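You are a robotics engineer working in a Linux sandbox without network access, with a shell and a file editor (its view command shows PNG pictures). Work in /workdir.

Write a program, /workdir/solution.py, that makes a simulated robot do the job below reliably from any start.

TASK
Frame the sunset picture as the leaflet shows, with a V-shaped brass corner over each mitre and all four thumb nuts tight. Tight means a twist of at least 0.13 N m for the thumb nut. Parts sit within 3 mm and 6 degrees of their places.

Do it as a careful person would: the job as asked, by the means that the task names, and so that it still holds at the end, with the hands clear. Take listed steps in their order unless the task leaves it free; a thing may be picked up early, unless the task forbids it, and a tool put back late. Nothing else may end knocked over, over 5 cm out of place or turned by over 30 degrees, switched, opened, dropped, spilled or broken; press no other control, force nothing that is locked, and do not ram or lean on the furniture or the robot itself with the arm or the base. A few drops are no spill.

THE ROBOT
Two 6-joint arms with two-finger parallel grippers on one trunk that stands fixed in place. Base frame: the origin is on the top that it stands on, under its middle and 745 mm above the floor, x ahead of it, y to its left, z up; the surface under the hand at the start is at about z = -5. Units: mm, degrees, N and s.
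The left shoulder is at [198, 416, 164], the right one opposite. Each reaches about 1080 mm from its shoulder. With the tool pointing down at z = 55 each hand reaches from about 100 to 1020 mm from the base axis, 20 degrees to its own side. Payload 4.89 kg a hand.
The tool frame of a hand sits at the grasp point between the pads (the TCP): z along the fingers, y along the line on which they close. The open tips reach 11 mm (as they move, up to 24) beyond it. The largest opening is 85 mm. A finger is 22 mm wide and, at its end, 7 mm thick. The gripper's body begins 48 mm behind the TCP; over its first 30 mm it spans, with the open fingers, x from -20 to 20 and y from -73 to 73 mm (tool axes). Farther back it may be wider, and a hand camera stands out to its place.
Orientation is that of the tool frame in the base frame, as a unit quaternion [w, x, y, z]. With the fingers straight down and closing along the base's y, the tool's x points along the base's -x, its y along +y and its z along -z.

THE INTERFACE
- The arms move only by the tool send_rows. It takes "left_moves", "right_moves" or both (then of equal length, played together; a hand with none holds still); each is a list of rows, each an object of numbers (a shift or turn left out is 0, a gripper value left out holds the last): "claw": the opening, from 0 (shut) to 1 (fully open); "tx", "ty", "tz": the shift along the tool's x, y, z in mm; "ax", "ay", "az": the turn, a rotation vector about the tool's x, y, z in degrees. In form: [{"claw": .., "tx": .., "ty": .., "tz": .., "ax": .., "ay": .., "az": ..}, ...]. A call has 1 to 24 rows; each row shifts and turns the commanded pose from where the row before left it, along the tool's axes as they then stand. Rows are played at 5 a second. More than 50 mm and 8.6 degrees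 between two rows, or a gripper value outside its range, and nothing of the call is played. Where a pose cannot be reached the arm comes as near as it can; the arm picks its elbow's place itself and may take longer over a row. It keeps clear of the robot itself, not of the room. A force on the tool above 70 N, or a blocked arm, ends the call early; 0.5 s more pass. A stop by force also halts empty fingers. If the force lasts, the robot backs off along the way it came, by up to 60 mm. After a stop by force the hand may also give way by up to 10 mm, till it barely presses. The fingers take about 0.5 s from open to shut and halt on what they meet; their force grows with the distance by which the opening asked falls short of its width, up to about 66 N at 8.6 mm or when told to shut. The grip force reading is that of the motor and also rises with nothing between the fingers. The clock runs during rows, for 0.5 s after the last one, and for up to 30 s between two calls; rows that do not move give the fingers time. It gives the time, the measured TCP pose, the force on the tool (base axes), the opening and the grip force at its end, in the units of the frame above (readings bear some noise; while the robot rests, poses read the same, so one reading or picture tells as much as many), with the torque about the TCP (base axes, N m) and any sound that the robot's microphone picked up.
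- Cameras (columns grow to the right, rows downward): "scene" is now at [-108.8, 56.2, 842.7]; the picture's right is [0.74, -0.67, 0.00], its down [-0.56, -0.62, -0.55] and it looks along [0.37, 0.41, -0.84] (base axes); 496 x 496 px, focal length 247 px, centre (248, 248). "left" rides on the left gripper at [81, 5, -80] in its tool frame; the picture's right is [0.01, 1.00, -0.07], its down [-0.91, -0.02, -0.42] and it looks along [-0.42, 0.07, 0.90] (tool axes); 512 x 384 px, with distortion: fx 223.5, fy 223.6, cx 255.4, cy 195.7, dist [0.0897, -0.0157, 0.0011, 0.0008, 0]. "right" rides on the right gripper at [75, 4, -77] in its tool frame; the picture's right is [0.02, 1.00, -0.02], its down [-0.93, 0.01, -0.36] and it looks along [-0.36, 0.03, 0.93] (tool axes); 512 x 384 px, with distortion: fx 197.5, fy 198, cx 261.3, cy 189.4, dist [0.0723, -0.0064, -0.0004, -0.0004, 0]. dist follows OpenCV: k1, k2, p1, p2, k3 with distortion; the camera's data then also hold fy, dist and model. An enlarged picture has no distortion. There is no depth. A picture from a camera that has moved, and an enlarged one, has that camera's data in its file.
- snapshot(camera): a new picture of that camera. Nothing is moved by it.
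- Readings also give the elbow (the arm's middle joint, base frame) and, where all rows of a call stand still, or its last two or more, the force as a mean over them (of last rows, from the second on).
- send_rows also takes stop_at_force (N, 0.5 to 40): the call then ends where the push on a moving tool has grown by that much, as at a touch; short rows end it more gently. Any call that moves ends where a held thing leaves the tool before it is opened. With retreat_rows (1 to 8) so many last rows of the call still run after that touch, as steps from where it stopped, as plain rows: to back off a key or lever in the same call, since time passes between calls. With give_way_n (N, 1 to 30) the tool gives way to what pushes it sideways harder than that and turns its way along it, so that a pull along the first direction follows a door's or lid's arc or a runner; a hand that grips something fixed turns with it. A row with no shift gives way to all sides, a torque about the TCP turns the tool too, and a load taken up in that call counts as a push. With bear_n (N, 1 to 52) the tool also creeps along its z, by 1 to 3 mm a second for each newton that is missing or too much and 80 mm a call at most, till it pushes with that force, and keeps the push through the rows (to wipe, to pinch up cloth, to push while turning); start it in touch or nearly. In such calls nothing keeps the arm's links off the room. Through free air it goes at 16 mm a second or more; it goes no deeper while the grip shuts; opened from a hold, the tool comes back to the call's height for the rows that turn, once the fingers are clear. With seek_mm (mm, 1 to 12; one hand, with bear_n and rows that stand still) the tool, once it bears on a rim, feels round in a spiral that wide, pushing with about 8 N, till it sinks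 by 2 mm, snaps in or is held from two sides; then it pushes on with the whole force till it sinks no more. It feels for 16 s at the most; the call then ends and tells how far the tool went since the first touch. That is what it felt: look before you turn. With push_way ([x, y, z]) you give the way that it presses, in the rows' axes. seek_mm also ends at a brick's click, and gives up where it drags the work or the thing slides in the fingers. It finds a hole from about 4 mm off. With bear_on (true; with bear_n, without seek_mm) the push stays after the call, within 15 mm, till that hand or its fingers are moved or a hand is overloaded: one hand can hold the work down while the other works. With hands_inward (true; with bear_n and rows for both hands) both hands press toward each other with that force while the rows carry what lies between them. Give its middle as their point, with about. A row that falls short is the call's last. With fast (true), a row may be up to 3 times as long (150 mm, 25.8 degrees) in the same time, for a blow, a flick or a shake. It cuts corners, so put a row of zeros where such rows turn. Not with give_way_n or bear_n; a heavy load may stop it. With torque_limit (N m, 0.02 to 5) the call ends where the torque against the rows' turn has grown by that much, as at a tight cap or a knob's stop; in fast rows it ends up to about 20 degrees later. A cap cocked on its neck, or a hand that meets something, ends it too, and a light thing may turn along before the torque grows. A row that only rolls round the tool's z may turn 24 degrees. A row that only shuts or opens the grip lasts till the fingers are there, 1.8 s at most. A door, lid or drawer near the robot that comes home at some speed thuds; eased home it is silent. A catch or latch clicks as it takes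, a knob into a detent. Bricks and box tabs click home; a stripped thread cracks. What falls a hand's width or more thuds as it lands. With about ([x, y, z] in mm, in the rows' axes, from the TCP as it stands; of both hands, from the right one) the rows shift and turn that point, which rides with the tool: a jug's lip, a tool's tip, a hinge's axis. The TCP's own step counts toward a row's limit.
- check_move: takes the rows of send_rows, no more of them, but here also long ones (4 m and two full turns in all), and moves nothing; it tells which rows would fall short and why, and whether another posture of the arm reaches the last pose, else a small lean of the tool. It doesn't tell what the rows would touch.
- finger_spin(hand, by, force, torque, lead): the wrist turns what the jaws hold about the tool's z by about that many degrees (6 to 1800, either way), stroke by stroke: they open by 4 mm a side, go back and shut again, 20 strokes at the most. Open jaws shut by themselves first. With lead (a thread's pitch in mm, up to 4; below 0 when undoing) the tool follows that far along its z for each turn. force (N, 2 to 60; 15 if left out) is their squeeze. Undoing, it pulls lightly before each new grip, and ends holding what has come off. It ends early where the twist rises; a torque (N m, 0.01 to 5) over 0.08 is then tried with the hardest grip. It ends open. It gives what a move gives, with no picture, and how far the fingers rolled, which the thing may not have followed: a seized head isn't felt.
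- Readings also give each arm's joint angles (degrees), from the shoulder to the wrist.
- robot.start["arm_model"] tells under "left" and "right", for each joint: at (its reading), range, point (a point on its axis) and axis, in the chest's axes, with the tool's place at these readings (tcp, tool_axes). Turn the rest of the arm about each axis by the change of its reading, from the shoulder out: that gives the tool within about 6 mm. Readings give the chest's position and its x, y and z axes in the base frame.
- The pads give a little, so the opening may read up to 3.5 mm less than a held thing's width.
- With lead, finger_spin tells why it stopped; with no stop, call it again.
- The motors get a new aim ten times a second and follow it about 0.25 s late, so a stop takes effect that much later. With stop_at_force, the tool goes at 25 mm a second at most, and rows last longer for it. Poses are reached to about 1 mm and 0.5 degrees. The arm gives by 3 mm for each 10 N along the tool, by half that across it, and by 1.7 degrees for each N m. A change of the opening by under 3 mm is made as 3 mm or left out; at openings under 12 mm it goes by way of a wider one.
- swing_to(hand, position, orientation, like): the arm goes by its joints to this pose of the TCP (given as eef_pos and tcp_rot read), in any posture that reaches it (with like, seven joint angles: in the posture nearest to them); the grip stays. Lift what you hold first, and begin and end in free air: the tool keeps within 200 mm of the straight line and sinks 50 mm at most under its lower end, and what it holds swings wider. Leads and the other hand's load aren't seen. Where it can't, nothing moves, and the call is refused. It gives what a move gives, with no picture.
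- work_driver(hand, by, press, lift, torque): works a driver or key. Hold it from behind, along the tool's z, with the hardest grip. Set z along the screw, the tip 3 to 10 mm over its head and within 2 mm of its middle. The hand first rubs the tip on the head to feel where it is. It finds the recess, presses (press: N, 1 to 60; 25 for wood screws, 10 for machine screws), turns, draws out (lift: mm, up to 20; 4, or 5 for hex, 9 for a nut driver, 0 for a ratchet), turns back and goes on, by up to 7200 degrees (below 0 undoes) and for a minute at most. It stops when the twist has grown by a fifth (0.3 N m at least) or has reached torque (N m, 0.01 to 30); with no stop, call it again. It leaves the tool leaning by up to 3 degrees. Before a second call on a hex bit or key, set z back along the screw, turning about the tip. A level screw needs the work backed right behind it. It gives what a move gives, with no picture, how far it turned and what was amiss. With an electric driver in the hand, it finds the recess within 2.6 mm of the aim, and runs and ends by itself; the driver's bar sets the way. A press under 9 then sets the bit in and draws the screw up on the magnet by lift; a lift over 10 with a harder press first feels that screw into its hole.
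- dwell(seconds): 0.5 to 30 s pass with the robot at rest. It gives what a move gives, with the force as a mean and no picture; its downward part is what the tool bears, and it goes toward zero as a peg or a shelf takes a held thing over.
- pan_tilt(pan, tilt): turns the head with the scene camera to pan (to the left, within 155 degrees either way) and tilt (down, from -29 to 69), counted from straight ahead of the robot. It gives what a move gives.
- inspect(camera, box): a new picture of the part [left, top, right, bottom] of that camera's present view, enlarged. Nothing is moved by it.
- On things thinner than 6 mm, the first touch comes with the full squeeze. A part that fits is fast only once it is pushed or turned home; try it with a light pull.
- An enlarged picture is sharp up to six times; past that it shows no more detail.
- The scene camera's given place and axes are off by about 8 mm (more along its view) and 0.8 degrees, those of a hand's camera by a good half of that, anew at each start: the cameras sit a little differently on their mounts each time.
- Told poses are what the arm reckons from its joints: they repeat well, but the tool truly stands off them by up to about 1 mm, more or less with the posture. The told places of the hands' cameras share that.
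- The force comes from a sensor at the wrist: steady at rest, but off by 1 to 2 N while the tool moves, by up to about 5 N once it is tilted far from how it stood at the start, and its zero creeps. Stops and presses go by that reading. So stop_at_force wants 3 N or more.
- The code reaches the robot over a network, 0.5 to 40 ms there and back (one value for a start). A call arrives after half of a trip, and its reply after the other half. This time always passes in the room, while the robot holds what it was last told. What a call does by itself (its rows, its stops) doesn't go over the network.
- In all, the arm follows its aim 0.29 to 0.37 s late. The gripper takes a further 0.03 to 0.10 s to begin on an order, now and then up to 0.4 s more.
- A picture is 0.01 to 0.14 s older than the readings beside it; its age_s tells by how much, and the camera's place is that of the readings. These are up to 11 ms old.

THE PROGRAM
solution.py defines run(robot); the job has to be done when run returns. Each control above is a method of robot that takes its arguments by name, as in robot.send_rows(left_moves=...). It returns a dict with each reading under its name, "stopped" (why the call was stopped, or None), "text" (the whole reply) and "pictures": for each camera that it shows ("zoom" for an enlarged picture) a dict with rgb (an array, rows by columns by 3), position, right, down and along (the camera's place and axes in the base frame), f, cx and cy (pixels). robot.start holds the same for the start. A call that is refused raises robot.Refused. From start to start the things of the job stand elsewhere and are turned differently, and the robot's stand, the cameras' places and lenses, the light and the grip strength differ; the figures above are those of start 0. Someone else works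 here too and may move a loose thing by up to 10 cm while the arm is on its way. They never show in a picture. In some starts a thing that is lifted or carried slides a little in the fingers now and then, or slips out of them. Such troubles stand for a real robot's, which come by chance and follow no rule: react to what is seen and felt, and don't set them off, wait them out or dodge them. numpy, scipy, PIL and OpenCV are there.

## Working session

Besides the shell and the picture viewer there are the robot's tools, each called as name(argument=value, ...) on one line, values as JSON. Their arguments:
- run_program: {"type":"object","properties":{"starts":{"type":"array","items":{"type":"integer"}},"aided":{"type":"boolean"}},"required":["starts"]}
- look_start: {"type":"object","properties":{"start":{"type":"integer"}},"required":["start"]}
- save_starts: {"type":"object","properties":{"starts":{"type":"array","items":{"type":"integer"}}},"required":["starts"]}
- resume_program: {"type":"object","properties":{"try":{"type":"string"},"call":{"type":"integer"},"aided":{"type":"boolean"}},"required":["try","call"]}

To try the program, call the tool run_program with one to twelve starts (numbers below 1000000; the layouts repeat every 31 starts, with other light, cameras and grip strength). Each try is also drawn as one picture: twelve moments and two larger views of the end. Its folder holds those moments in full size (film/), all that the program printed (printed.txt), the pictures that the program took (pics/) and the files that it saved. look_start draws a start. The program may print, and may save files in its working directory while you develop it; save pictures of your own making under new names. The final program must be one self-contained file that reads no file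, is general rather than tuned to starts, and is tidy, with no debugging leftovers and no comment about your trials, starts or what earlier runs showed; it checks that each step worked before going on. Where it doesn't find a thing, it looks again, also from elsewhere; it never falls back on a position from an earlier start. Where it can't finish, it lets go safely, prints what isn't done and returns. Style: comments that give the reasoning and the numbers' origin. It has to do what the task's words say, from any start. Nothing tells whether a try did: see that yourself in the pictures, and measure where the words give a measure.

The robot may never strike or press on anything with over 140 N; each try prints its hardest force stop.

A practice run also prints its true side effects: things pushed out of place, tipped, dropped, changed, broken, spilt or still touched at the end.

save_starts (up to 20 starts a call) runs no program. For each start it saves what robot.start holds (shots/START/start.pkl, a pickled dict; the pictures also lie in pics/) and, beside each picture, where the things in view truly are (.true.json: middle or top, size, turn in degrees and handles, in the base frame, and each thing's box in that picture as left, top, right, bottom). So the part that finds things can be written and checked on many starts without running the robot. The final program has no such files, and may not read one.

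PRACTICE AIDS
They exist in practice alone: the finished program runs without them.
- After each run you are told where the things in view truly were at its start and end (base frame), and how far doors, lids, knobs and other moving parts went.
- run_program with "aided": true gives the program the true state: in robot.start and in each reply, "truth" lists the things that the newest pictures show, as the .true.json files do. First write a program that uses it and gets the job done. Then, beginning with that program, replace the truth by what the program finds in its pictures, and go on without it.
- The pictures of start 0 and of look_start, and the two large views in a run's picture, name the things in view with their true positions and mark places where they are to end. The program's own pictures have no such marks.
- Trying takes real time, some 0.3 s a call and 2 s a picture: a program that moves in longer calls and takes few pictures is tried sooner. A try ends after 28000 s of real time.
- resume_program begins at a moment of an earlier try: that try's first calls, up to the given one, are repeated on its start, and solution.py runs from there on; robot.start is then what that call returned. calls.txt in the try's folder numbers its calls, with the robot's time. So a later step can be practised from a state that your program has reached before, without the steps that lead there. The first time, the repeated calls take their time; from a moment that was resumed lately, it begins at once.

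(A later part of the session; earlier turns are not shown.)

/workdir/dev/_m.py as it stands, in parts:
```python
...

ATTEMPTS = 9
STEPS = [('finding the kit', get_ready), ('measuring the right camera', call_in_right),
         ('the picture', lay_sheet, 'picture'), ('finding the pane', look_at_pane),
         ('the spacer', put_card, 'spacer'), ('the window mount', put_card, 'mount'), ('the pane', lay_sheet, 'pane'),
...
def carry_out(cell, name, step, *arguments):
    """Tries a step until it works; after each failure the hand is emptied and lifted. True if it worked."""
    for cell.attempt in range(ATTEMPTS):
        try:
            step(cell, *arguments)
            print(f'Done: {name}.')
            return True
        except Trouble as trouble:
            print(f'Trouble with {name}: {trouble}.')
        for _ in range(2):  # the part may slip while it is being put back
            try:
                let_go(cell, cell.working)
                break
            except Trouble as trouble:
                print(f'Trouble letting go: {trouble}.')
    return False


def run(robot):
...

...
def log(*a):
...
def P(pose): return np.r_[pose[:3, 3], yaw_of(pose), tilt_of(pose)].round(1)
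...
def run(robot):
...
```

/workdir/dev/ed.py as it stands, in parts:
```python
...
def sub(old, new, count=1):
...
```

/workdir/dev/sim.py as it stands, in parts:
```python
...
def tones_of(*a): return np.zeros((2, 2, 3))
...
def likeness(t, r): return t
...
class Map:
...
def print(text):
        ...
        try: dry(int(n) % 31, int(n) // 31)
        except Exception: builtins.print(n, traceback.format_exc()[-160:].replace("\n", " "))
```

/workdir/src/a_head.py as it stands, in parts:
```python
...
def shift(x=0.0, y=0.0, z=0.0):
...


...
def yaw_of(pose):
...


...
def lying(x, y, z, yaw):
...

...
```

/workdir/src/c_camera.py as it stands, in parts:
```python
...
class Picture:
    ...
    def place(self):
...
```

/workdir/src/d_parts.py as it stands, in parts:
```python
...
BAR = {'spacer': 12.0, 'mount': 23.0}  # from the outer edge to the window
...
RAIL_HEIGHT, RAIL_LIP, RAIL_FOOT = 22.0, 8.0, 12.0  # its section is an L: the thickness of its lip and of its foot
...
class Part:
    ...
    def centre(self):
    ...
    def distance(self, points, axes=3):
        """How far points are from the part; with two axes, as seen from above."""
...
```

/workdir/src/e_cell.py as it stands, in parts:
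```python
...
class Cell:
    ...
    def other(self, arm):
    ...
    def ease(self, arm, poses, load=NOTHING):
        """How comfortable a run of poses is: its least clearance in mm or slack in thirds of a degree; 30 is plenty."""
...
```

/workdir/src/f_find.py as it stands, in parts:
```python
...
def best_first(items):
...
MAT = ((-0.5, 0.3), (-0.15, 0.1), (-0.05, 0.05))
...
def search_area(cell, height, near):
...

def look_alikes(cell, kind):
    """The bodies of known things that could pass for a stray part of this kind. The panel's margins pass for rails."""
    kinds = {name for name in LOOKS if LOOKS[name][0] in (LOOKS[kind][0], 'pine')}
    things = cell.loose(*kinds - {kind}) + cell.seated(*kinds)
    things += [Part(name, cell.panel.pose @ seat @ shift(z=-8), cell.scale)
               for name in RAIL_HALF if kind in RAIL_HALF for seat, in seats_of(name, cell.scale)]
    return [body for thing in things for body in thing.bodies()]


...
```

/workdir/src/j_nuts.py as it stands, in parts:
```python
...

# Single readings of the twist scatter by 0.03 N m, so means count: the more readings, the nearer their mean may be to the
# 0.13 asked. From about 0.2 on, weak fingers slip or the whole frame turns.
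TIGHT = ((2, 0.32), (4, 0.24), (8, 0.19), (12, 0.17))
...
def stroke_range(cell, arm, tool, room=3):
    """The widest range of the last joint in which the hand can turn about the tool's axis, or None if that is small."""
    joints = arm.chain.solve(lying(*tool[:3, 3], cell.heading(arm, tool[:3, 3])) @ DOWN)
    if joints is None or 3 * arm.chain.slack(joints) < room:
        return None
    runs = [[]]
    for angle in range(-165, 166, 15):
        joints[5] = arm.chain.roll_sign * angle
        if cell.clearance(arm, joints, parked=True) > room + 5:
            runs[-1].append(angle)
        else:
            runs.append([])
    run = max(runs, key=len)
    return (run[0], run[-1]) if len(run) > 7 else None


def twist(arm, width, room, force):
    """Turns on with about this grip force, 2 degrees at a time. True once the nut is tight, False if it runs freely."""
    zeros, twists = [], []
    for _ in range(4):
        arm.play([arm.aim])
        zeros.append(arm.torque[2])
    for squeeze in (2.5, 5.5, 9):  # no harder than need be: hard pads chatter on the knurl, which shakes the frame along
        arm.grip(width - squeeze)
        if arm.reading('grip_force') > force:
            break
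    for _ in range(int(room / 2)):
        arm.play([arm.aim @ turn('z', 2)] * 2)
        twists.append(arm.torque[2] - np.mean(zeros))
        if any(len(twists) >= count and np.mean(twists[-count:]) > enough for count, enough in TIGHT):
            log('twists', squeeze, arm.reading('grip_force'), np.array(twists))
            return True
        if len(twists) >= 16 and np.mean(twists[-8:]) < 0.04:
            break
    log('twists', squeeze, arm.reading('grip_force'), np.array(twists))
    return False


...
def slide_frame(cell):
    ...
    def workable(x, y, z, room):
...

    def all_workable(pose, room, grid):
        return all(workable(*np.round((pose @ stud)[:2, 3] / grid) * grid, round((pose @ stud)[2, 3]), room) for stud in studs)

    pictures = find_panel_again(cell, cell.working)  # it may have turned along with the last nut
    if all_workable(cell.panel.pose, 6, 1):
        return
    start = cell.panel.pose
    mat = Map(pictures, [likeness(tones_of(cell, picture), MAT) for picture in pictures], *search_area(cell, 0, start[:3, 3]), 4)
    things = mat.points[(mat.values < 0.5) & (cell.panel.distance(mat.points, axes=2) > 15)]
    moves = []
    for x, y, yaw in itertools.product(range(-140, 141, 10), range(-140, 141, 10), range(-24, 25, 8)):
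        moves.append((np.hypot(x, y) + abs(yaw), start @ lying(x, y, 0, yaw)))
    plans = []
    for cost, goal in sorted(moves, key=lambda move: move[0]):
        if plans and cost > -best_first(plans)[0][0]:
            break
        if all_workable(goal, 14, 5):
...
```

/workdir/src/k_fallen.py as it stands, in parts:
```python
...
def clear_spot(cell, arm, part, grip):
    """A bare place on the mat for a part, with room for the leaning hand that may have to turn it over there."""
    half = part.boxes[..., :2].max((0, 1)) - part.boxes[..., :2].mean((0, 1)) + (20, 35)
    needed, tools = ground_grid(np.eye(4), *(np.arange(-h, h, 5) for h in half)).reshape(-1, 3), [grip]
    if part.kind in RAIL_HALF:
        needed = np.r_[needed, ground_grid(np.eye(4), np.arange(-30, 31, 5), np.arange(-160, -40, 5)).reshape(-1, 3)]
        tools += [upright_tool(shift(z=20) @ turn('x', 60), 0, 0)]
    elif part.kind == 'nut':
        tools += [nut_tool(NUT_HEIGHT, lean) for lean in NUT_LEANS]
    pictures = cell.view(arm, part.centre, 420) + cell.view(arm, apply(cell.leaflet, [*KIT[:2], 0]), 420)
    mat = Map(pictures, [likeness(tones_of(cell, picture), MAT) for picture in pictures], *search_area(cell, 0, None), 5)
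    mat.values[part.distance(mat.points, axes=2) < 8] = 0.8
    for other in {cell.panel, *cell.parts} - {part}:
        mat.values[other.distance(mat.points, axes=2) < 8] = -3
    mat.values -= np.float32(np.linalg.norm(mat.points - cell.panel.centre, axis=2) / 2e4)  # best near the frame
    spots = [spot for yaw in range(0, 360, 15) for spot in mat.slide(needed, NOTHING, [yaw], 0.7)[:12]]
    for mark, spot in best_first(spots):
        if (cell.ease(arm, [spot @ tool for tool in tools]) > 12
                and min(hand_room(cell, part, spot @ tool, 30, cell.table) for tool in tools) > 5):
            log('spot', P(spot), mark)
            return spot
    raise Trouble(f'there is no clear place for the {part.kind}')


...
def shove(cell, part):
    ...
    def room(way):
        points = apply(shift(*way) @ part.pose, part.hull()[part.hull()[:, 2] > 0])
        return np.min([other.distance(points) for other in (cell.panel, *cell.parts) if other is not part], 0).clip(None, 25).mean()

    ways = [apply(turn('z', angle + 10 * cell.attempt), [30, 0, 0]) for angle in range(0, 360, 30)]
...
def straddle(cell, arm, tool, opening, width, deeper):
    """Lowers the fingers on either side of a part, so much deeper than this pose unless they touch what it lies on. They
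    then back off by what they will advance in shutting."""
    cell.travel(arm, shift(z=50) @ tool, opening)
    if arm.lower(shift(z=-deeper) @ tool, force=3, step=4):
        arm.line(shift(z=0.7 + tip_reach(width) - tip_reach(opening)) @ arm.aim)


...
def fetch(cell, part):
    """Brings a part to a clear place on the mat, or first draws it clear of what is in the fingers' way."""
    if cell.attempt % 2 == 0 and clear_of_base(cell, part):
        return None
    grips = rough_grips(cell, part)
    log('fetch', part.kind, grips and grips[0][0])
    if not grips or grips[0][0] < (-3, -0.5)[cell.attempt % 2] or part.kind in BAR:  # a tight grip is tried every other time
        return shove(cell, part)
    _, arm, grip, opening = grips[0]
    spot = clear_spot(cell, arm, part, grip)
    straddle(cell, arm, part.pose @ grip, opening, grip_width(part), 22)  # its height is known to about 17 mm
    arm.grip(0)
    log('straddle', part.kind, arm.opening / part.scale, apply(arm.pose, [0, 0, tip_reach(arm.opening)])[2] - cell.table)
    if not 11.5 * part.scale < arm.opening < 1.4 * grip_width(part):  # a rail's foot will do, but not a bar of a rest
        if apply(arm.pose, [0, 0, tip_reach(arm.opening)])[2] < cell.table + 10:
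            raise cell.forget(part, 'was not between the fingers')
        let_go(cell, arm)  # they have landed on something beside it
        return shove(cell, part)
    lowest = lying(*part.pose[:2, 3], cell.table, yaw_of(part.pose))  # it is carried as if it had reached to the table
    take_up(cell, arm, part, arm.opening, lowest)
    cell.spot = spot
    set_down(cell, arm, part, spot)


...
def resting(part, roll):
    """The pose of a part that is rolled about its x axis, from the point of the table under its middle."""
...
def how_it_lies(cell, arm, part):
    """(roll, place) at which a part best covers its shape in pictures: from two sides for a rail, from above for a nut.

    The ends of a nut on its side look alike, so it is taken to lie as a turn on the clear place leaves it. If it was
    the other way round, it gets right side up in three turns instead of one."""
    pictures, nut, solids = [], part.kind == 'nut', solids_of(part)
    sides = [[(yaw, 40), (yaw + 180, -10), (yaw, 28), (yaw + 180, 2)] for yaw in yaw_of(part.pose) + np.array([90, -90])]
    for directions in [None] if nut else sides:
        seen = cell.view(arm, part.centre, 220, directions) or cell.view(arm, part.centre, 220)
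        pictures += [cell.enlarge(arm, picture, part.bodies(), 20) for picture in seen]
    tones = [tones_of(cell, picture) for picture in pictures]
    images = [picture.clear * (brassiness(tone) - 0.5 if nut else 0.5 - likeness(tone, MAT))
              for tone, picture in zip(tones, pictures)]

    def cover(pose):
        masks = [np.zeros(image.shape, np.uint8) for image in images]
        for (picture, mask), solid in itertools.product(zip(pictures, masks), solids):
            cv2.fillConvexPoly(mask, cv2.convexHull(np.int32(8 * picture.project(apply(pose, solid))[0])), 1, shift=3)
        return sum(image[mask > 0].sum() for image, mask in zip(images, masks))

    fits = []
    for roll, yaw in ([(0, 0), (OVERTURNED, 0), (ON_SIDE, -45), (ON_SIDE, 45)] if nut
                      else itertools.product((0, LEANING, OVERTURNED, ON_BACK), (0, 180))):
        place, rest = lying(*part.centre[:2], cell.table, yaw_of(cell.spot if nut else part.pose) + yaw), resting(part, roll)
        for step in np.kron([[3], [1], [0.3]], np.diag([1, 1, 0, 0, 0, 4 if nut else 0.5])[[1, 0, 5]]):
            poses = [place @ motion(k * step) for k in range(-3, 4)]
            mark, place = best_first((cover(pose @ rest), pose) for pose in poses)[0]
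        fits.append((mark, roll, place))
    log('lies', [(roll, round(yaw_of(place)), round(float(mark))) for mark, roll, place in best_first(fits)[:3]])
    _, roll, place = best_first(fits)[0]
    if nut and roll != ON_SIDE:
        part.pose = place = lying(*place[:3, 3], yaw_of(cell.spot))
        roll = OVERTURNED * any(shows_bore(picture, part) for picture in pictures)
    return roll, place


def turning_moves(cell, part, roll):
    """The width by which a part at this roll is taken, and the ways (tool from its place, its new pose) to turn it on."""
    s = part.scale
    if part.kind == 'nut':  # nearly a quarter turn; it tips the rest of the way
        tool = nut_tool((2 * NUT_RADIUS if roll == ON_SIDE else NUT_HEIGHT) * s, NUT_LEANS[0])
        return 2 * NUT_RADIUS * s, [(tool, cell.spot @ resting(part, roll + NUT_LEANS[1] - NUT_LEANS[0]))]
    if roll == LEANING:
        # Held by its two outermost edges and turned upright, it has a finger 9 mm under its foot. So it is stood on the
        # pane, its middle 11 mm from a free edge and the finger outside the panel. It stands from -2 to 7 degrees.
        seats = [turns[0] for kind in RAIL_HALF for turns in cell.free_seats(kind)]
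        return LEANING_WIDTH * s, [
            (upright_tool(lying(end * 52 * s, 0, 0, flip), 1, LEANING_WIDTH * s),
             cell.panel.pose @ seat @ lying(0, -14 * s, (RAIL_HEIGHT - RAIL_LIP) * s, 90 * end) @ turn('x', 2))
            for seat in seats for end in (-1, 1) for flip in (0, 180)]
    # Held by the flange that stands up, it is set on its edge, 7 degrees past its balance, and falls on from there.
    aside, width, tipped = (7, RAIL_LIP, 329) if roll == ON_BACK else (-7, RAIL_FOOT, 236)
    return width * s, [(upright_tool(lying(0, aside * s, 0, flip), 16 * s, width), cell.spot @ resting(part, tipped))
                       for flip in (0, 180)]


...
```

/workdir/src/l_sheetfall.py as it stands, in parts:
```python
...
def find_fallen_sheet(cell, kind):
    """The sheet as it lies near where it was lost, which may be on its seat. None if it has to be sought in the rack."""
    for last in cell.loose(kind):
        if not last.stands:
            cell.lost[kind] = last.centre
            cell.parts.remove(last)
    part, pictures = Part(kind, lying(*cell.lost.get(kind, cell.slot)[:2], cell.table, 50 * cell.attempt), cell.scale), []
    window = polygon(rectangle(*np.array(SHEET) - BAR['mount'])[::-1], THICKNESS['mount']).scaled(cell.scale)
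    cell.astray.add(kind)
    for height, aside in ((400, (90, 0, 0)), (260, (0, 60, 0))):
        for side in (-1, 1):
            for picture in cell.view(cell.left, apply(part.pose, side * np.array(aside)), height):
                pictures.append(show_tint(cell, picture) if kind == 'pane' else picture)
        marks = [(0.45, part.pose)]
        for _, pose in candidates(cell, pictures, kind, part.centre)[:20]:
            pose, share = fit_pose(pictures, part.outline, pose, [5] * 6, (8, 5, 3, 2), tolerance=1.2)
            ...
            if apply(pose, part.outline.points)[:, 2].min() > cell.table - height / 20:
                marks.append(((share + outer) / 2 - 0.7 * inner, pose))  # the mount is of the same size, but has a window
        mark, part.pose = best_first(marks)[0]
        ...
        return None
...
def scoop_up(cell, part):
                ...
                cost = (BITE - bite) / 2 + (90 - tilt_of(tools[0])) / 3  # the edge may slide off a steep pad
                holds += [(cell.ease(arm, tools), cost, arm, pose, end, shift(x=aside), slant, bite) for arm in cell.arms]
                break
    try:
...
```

```bash
cd /workdir && cat > /tmp/e4.py <<'EOF'
exec(open('/workdir/dev/ed.py').read())
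sub("""the nearer their mean may be to the
# 0.13 asked.""", """the nearer their mean may be to
# the 0.13 asked.""")
sub("""    run = max(runs, key=len)
    return (run[0], run[-1]) if len(run) > 7 else None""", """    widest = max(runs, key=len)
    return (widest[0], widest[-1]) if len(widest) > 7 else None""")
sub("""# no harder than need be: hard pads chatter on the knurl, which shakes the frame along""",
    """# no harder than need be: hard pads chatter on the knurl and shake the frame along""")
sub("""        return all(workable(*np.round((pose @ stud)[:2, 3] / grid) * grid, round((pose @ stud)[2, 3]), room) for stud in studs)
""", """        places = [(pose @ stud)[:3, 3] for stud in studs]
        return all(workable(*np.round(place[:2] / grid) * grid, round(place[2]), room) for place in places)
""")
sub("""    mat = Map(pictures, [likeness(tones_of(cell, picture), MAT) for picture in pictures], *search_area(cell, 0, start[:3, 3]), 4)
""", """    mat = bare_mat(cell, pictures, start[:3, 3], 4)
""")
sub("""    mat = Map(pictures, [likeness(tones_of(cell, picture), MAT) for picture in pictures], *search_area(cell, 0, None), 5)
""", """    mat = bare_mat(cell, pictures, None, 5)
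""")
sub("""def look_alikes(cell, kind):""", """def bare_mat(cell, pictures, near, step):
    images = [likeness(tones_of(cell, picture), MAT) for picture in pictures]
    return Map(pictures, images, *search_area(cell, 0, near), step)


def look_alikes(cell, kind):""")
sub("""    for mark, spot in best_first(spots):""", """    for _, spot in best_first(spots):""")
sub("""log('spot', P(spot), mark)""", """log('spot', P(spot), _)""")
sub("""        return np.min([other.distance(points) for other in (cell.panel, *cell.parts) if other is not part], 0).clip(None, 25).mean()
""", """        distances = [other.distance(points) for other in (cell.panel, *cell.parts) if other is not part]
        return np.min(distances, 0).clip(None, 25).mean()
""")
sub("""unless they touch what it lies on. They
    then back off""", """unless they touch what it lies on.
    They then back off""")
sub("""    if not grips or grips[0][0] < (-3, -0.5)[cell.attempt % 2] or part.kind in BAR:  # a tight grip is tried every other time
""", """    least = (-3, -0.5)[cell.attempt % 2]  # a tight grip is tried every other time
    if not grips or grips[0][0] < least or part.kind in BAR:
""")
sub("""    sides = [[(yaw, 40), (yaw + 180, -10), (yaw, 28), (yaw + 180, 2)] for yaw in yaw_of(part.pose) + np.array([90, -90])]
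""", """    along = yaw_of(cell.spot if nut else part.pose)
    sides = [[(yaw, 40), (yaw + 180, -10), (yaw, 28), (yaw + 180, 2)] for yaw in (along + 90, along - 90)]
""")
sub("""        place, rest = lying(*part.centre[:2], cell.table, yaw_of(cell.spot if nut else part.pose) + yaw), resting(part, roll)
""", """        place, rest = lying(*part.centre[:2], cell.table, along + yaw), resting(part, roll)
""")
sub("""part.pose = place = lying(*place[:3, 3], yaw_of(cell.spot))""", """part.pose = place = lying(*place[:3, 3], along)""")
sub("""The width by which a part at this roll is taken, and the ways (tool from its place, its new pose) to turn it on.""",
    """The width by which a part at this roll is taken, and the ways to turn it on: (tool from its place, new pose).""")
sub("""    aside, width, tipped = (7, RAIL_LIP, 329)""", """    aside, width, new_roll = (7, RAIL_LIP, 329)""")
sub("""cell.spot @ resting(part, tipped))""", """cell.spot @ resting(part, new_roll))""")
sub("""The sheet as it lies near where it was lost, which may be on its seat. None if it has to be sought in the rack.""",
    """The sheet as it lies near where it was lost, which may be on its seat. None if it is to be sought in the rack.""")
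sub("""    part, pictures = Part(kind, lying(*cell.lost.get(kind, cell.slot)[:2], cell.table, 50 * cell.attempt), cell.scale), []
""", """    near = cell.lost.get(kind, cell.slot)
    part, pictures = Part(kind, lying(*near[:2], cell.table, 50 * cell.attempt), cell.scale), []
""")
sub("""# the mount is of the same size, but has a window""", """# the mount is as large, but has a window""")
sub("""                holds += [(cell.ease(arm, tools), cost, arm, pose, end, shift(x=aside), slant, bite) for arm in cell.arms]
""", """                hold = pose, end, shift(x=aside), slant, bite
                holds += [(cell.ease(arm, tools), cost, arm, *hold) for arm in cell.arms]
""")
sub("""        except Trouble as trouble:
            print(f'Trouble with""", """        except SETBACKS as trouble:
            print(f'Trouble with""")
sub("""            except Trouble as trouble:
                print(f'Trouble letting""", """            except SETBACKS as trouble:
                print(f'Trouble letting""")
sub("""ATTEMPTS = 9
""", """ATTEMPTS = 9
SETBACKS = Trouble, ValueError, IndexError, cv2.error  # a fit raises the last three if its pictures show nothing of use
""")
EOF
python3 /tmp/e4.py && python3 dev/final.py -n -l && cat dev/sim.py | head -80
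```

```text
lines 2753 long 0
unused top []
unused attr set() []
shadows in shift {'z'}
shadows in lying {'z'}
shadows in __init__ {'z'}
shadows in pose {'z'}
shadows in polygon {'z'}
shadows in circle {'z'}
shadows in leaflet_distance {'z'}
shadows in slide_frame {'z'}
shadows in solids_of {'z'}
shadows in resting {'z'}
# kinematic dry run of the whole job with perfect perception: python3 dev/sim.py layouts...
exec(open('/workdir/dev/lay.py').read()); exec(open('/workdir/src/z_main.py').read())
ATTEMPTS = 2
class Fake:
    class Refused(Exception): pass
    def __init__(self, n):
        self.world = W = mk(n); self.start = dict(W.robot.start); self.n = n; self.width = 0; self.rows = 0; self.worst = {}; self.step = ''; self.strokes = 0; self.touch = False
        self.size = ([t['size'] for t in W.things if 'leaflet' in t['name']] or [[430, 196, 270]])[0]; W.leaflet_half = self.size[0] / 2
        self.q, self.aim = {}, {}
        for a in (W.left, W.right): self.aim[a.name] = a.pose; self.q[a.name] = a.chain.follow(a.pose, a.joints)
        self.open = dict(left=85, right=85)
    def note(self, key, v):
        if v < self.worst.get(key, (999,))[0]: self.worst[key] = (round(v), self.step + (f".{self.rows}" if self.step == "0" else ""))
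    def send_rows(self, left_moves=None, right_moves=None, **kw):
        h = 'left' if left_moves else 'right'; W = self.world; a = getattr(W, h); b = W.other(a); c = a.chain; stopped = None
        theirs = b.chain.spheres(self.q[b.name])
        for row in left_moves or right_moves:
            self.rows += 1; self.aim[h] = self.aim[h] @ motion([row.get(k, 0) for k in ('tx', 'ty', 'tz', 'ax', 'ay', 'az')])
            if 'claw' in row: self.open[h] = max(85 * row['claw'], self.width)
            q = c.follow(self.aim[h], self.q[h])
            if q is None or (q < c.range[:, 0]).any() or (q > c.range[:, 1]).any() or q[2] > 158.8 or q[1] < -58: self.aim[h] = c.forward(self.q[h]); stopped = f'limit {q}'; break
            self.q[h] = q; S = c.spheres(q)
            self.note('leaflet', np.min(W.leaflet_distance(S) - c.radii))
            for p in W.loose('picture', 'pane'): self.note('sheet', np.min((p.distance(S) - c.radii)[c.swings & (c.link < 5)]))
            self.note('arm', np.min(np.linalg.norm(S[:, None] - theirs, axis=2) - c.radii[:, None] - b.chain.radii))
        if 'torque_limit' in kw or 'stop_at_force' in kw and self.touch: stopped = 'asked'
        T = self.aim[h]; x, y, z, w = Rotation.from_matrix(T[:3, :3]).as_quat(); j = np.zeros(7); j[c.used] = self.q[h]
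        return {'stopped': stopped, 'text': '', 'time': self.rows / 5, h + '_eef_pos': T[:3, 3], h + '_tcp_rot': [w, x, y, z], h + '_joint angles': j, h + '_opening': self.open[h], h + '_grip_force': 50}
    def snapshot(self, camera): return {'pictures': {camera: None}}
class Picture:
    def __init__(self, *a, **k): self.hidden = []; self.told = self.pose = np.eye(4); self.place = np.array([0, 5000 * (-1) ** FLIP, 0]); self.call = 0
Cell.overview = Cell.look = lambda self, arm: Picture(); Cell.enlarge = lambda *a: Picture(); Cell.arm_bodies = lambda *a: []
_view = Cell.view
def view(self, arm, point, *a):
    r = _view(self, arm, point, *a)
    if not r: R.blind.append(R.step + arm.name[0])
    return r
Cell.view = view
def leaflet_place(cell, pictures): return R.world.leaflet.copy()
def measure_leaflet(cell, pictures, margin): cell.leaflet, cell.leaflet_half = R.world.leaflet @ shift(3 - margin), R.world.leaflet_half + 7 + margin
def candidates(cell, pictures, kind, near=None, *a):
    if not pictures: return []
    if kind == 'panel': return [(1, (cell.panel or R.world.panel).pose)]
    if kind == 'rack': return [(1, R.rack)]
    return [(1, p.pose) for p in R.world.loose(kind)]
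def picture_candidates(cell, pictures, near=None): return [(1, p.pose) for p in R.world.loose('picture')] if pictures else []
def fit_edges(pictures, at, start, *a, **k): n = np.array(start, float); n[10] = R.world.scale; return n, 1
def fit_pose(pictures, outline, pose, *a, **k): return pose, float(len(pictures) > 0)
def climb(p, o, pose, *a): return 1, pose
def feel(*a, f=feel): return 0 * f(*a)
def stand_on_panel(*a, f=stand_on_panel):
    R.touch = True; r = f(*a); R.touch = False; a[1].line(r @ a[1].hold); return r
def tell_from_shadow(*a): pass
def tones_of(*a): return np.zeros((2, 2, 3))
def sample(p, im, points): return np.ones((*points.shape[:2], 3) if points.shape[1] > 20 else points.shape[:2]), np.ones(points.shape[:2], bool)
def likeness(t, r): return t
_lap = look_at_picture
def look_at_picture(cell, arm):
    p = _lap(cell, arm); cell.parts = [q for q in cell.parts if q.kind != 'pane'] + [Part('pane', R.world.loose('pane')[0].pose, cell.scale)]; return p
def foot_corner(*a): return None
def centre_on_stud(*a): pass
def twist(*a): return True
class Map:
    def __init__(self, pictures, images, frame, half, step):
        self.points = ground_grid(frame, *(np.arange(-h, h, step) for h in half)); d = [p.distance(self.points, axes=2) for p in R.world.parts]
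        d += [box_distance(self.points[..., :2] - a.chain.base[:2], -100, 100) for a in (R.world.left, R.world.right)]
        d += [box_distance(apply(inverse(lying(*t['centre'], t['yaw'])), self.points)[..., :2], -np.array(t['size'][:2]) / 2, np.array(t['size'][:2]) / 2) for t in R.world.things if any(w in t['name'] for w in ('rest', 'rack', 'leaflet'))]
        self.values = np.min(d, 0) > 0
_take_up, _tighten, _note = take_up, tighten, note_seated
def take_up(cell, arm, part, width, pose):
    R.width = width; R.world.parts.remove(min(R.world.loose(part.kind), key=lambda p: np.linalg.norm(p.centre - part.centre))); _take_up(cell, arm, part, width, pose); R.width = 0
def tighten(cell, nut): R.width = grip_width(nut); _tighten(cell, nut); R.width = 0
def print(text):
    if 'Trouble' in text: R.troubles.append(R.step + text[text.index(':'):])
def dry(n, flip=0, last=99):
    global R, FLIP, cell
    FLIP = flip % 2; R = Fake(n); R.troubles, R.blind = [], []; t = time.time(); LOG.clear()
    a, b = R.world.loose('picture', 'pane'); R.rack = lying(*(a.centre + b.centre)[:2] / 2, R.world.table, yaw_of(a.pose))
    if flip // 2: a.kind, b.kind = b.kind, a.kind
    have = {k: len(R.world.loose(k)) for k in ORDER}; cell = Cell(R); missing = ''
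```

```bash
cd /workdir && cat > /tmp/e5.py <<'EOF'
exec(open('/workdir/dev/ed.py').read())
sub("""SETBACKS = Trouble, ValueError, IndexError, cv2.error  # a fit raises the last three if its pictures show nothing of use
""", "")
sub("""        except SETBACKS as trouble:
            print(f'Trouble with""", """        except Exception as trouble:  # besides Trouble, a fit may break down on pictures that show nothing of use
            print(f'Trouble with""")
sub("except SETBACKS", "except Exception")
EOF
python3 /tmp/e5.py && python3 dev/final.py | head -3 && time python3 dev/sim.py 17 3 && cat src/z_main.py | tail -28 && grep -c 'log(' solution.py && grep -n 'log(' solution.py
```

```text
lines 2752 long 0
unused top []
unused attr set() []
17 14s 451 leaflet=11@0.1 sheet=83@1 arm=43@12 l1lllllllllll ['17', '17']  missing nn  
3 21s 483 leaflet=32@5 sheet=77@1 arm=77@1 llllllllllllll3 ['17', '17']    
         *[('a brass corner', put_flat, 'corner')] * 4, *[('a thumb nut', screw_on)] * 4]


def carry_out(cell, name, step, *arguments):
    """Tries a step until it works; after each failure the hand is emptied and lifted. True if it worked."""
    for cell.attempt in range(ATTEMPTS):
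        try:
            step(cell, *arguments)
            print(f'Done: {name}.')
            return True
        except Exception as trouble:  # besides Trouble, a fit may break down on pictures that show nothing of use
            print(f'Trouble with {name}: {trouble}.')
        for _ in range(2):  # the part may slip while it is being put back
            try:
                let_go(cell, cell.working)
                break
            except Exception as trouble:
                print(f'Trouble letting go: {trouble}.')
    return False


def run(robot):
    cell = Cell(robot)
    for index, step in enumerate(STEPS):
        if not carry_out(cell, *step):
            print('Not done: ' + ', '.join(name for name, *_ in STEPS[index:]) + '.')
            break
    carry_out(cell, 'taking the hands clear', lambda cell: cell.park(cell.working))
4
402:        gy, gx = np.gradient(np.log(cv2.GaussianBlur(self.rgb, (0, 0), 0.8) + 20), axis=(0, 1))
1139:    lights = [cv2.blur(np.log(picture.rgb.min(2) + 10), (2, 2)) for picture in pictures]
1214:    red, green, blue = np.moveaxis(np.log(picture.rgb + 6), -1, 0)
1999:    light = np.log(picture.rgb.sum(2) + 30)
real	0m36.186s
user	0m36.244s
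sys	0m0.068s
```

```bash
cd /workdir && cp solution.py old/final_v1.py && cat dev/ev.py
```

```text
# python3 dev/ev.py 031 : final errors of each part against its seat, from the newest truth that shows it
__name__ = 'x'
exec(open('/workdir/dev/off.py').read())
for run in sorted(glob.glob(f'/workdir/runs/{sys.argv[1]}*')):
    if not os.path.exists(run + '/trace.pkl'): print(run, 'no trace'); continue
    T = pickle.load(open(run + '/trace.pkl', 'rb')); L = open(run + '/log.txt').read().split('\n')
    shots = [t for t in T if t.get('truth') and t['name'] == 'snapshot']
    if not shots: print(run, 'unaided'); continue
    things = shots[-1]['truth']; panel = [t for t in things if 'panel' in t['name']]
    if not panel: print(run, 'no panel'); continue
    s = panel[0]['size'][0] / 238; base = truth_pose(panel[0], s); out = []; good = 0
    for t in things:
        k = NAMES.get(t['name'])
        if k in ORDER:
            rel = inverse(base) @ truth_pose(t, s)
            d, a = min((apart(seat, rel) for turns in seats_of(k, s) for seat in turns), key=lambda x: x[0] + x[1] / 2)
            if (d < 2.5 and (a < 4 or k == 'nut') or k == 'pane' and t['tilt'] > 177 and d < 4.5) and min(t['tilt'], 180 - t['tilt'] if k == 'pane' else 99) < 3: good += 1
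            else: out.append(f"{k} {d:.0f}/{a:.0f}/{t['tilt']}")
    print(os.path.basename(run), 'layout', int(run.split('start')[1]) % 31, 'good', good, 'off', out[:4], 'troubles', sum('Trouble' in l for l in L), 'sim', T[-1].get('time'))
```

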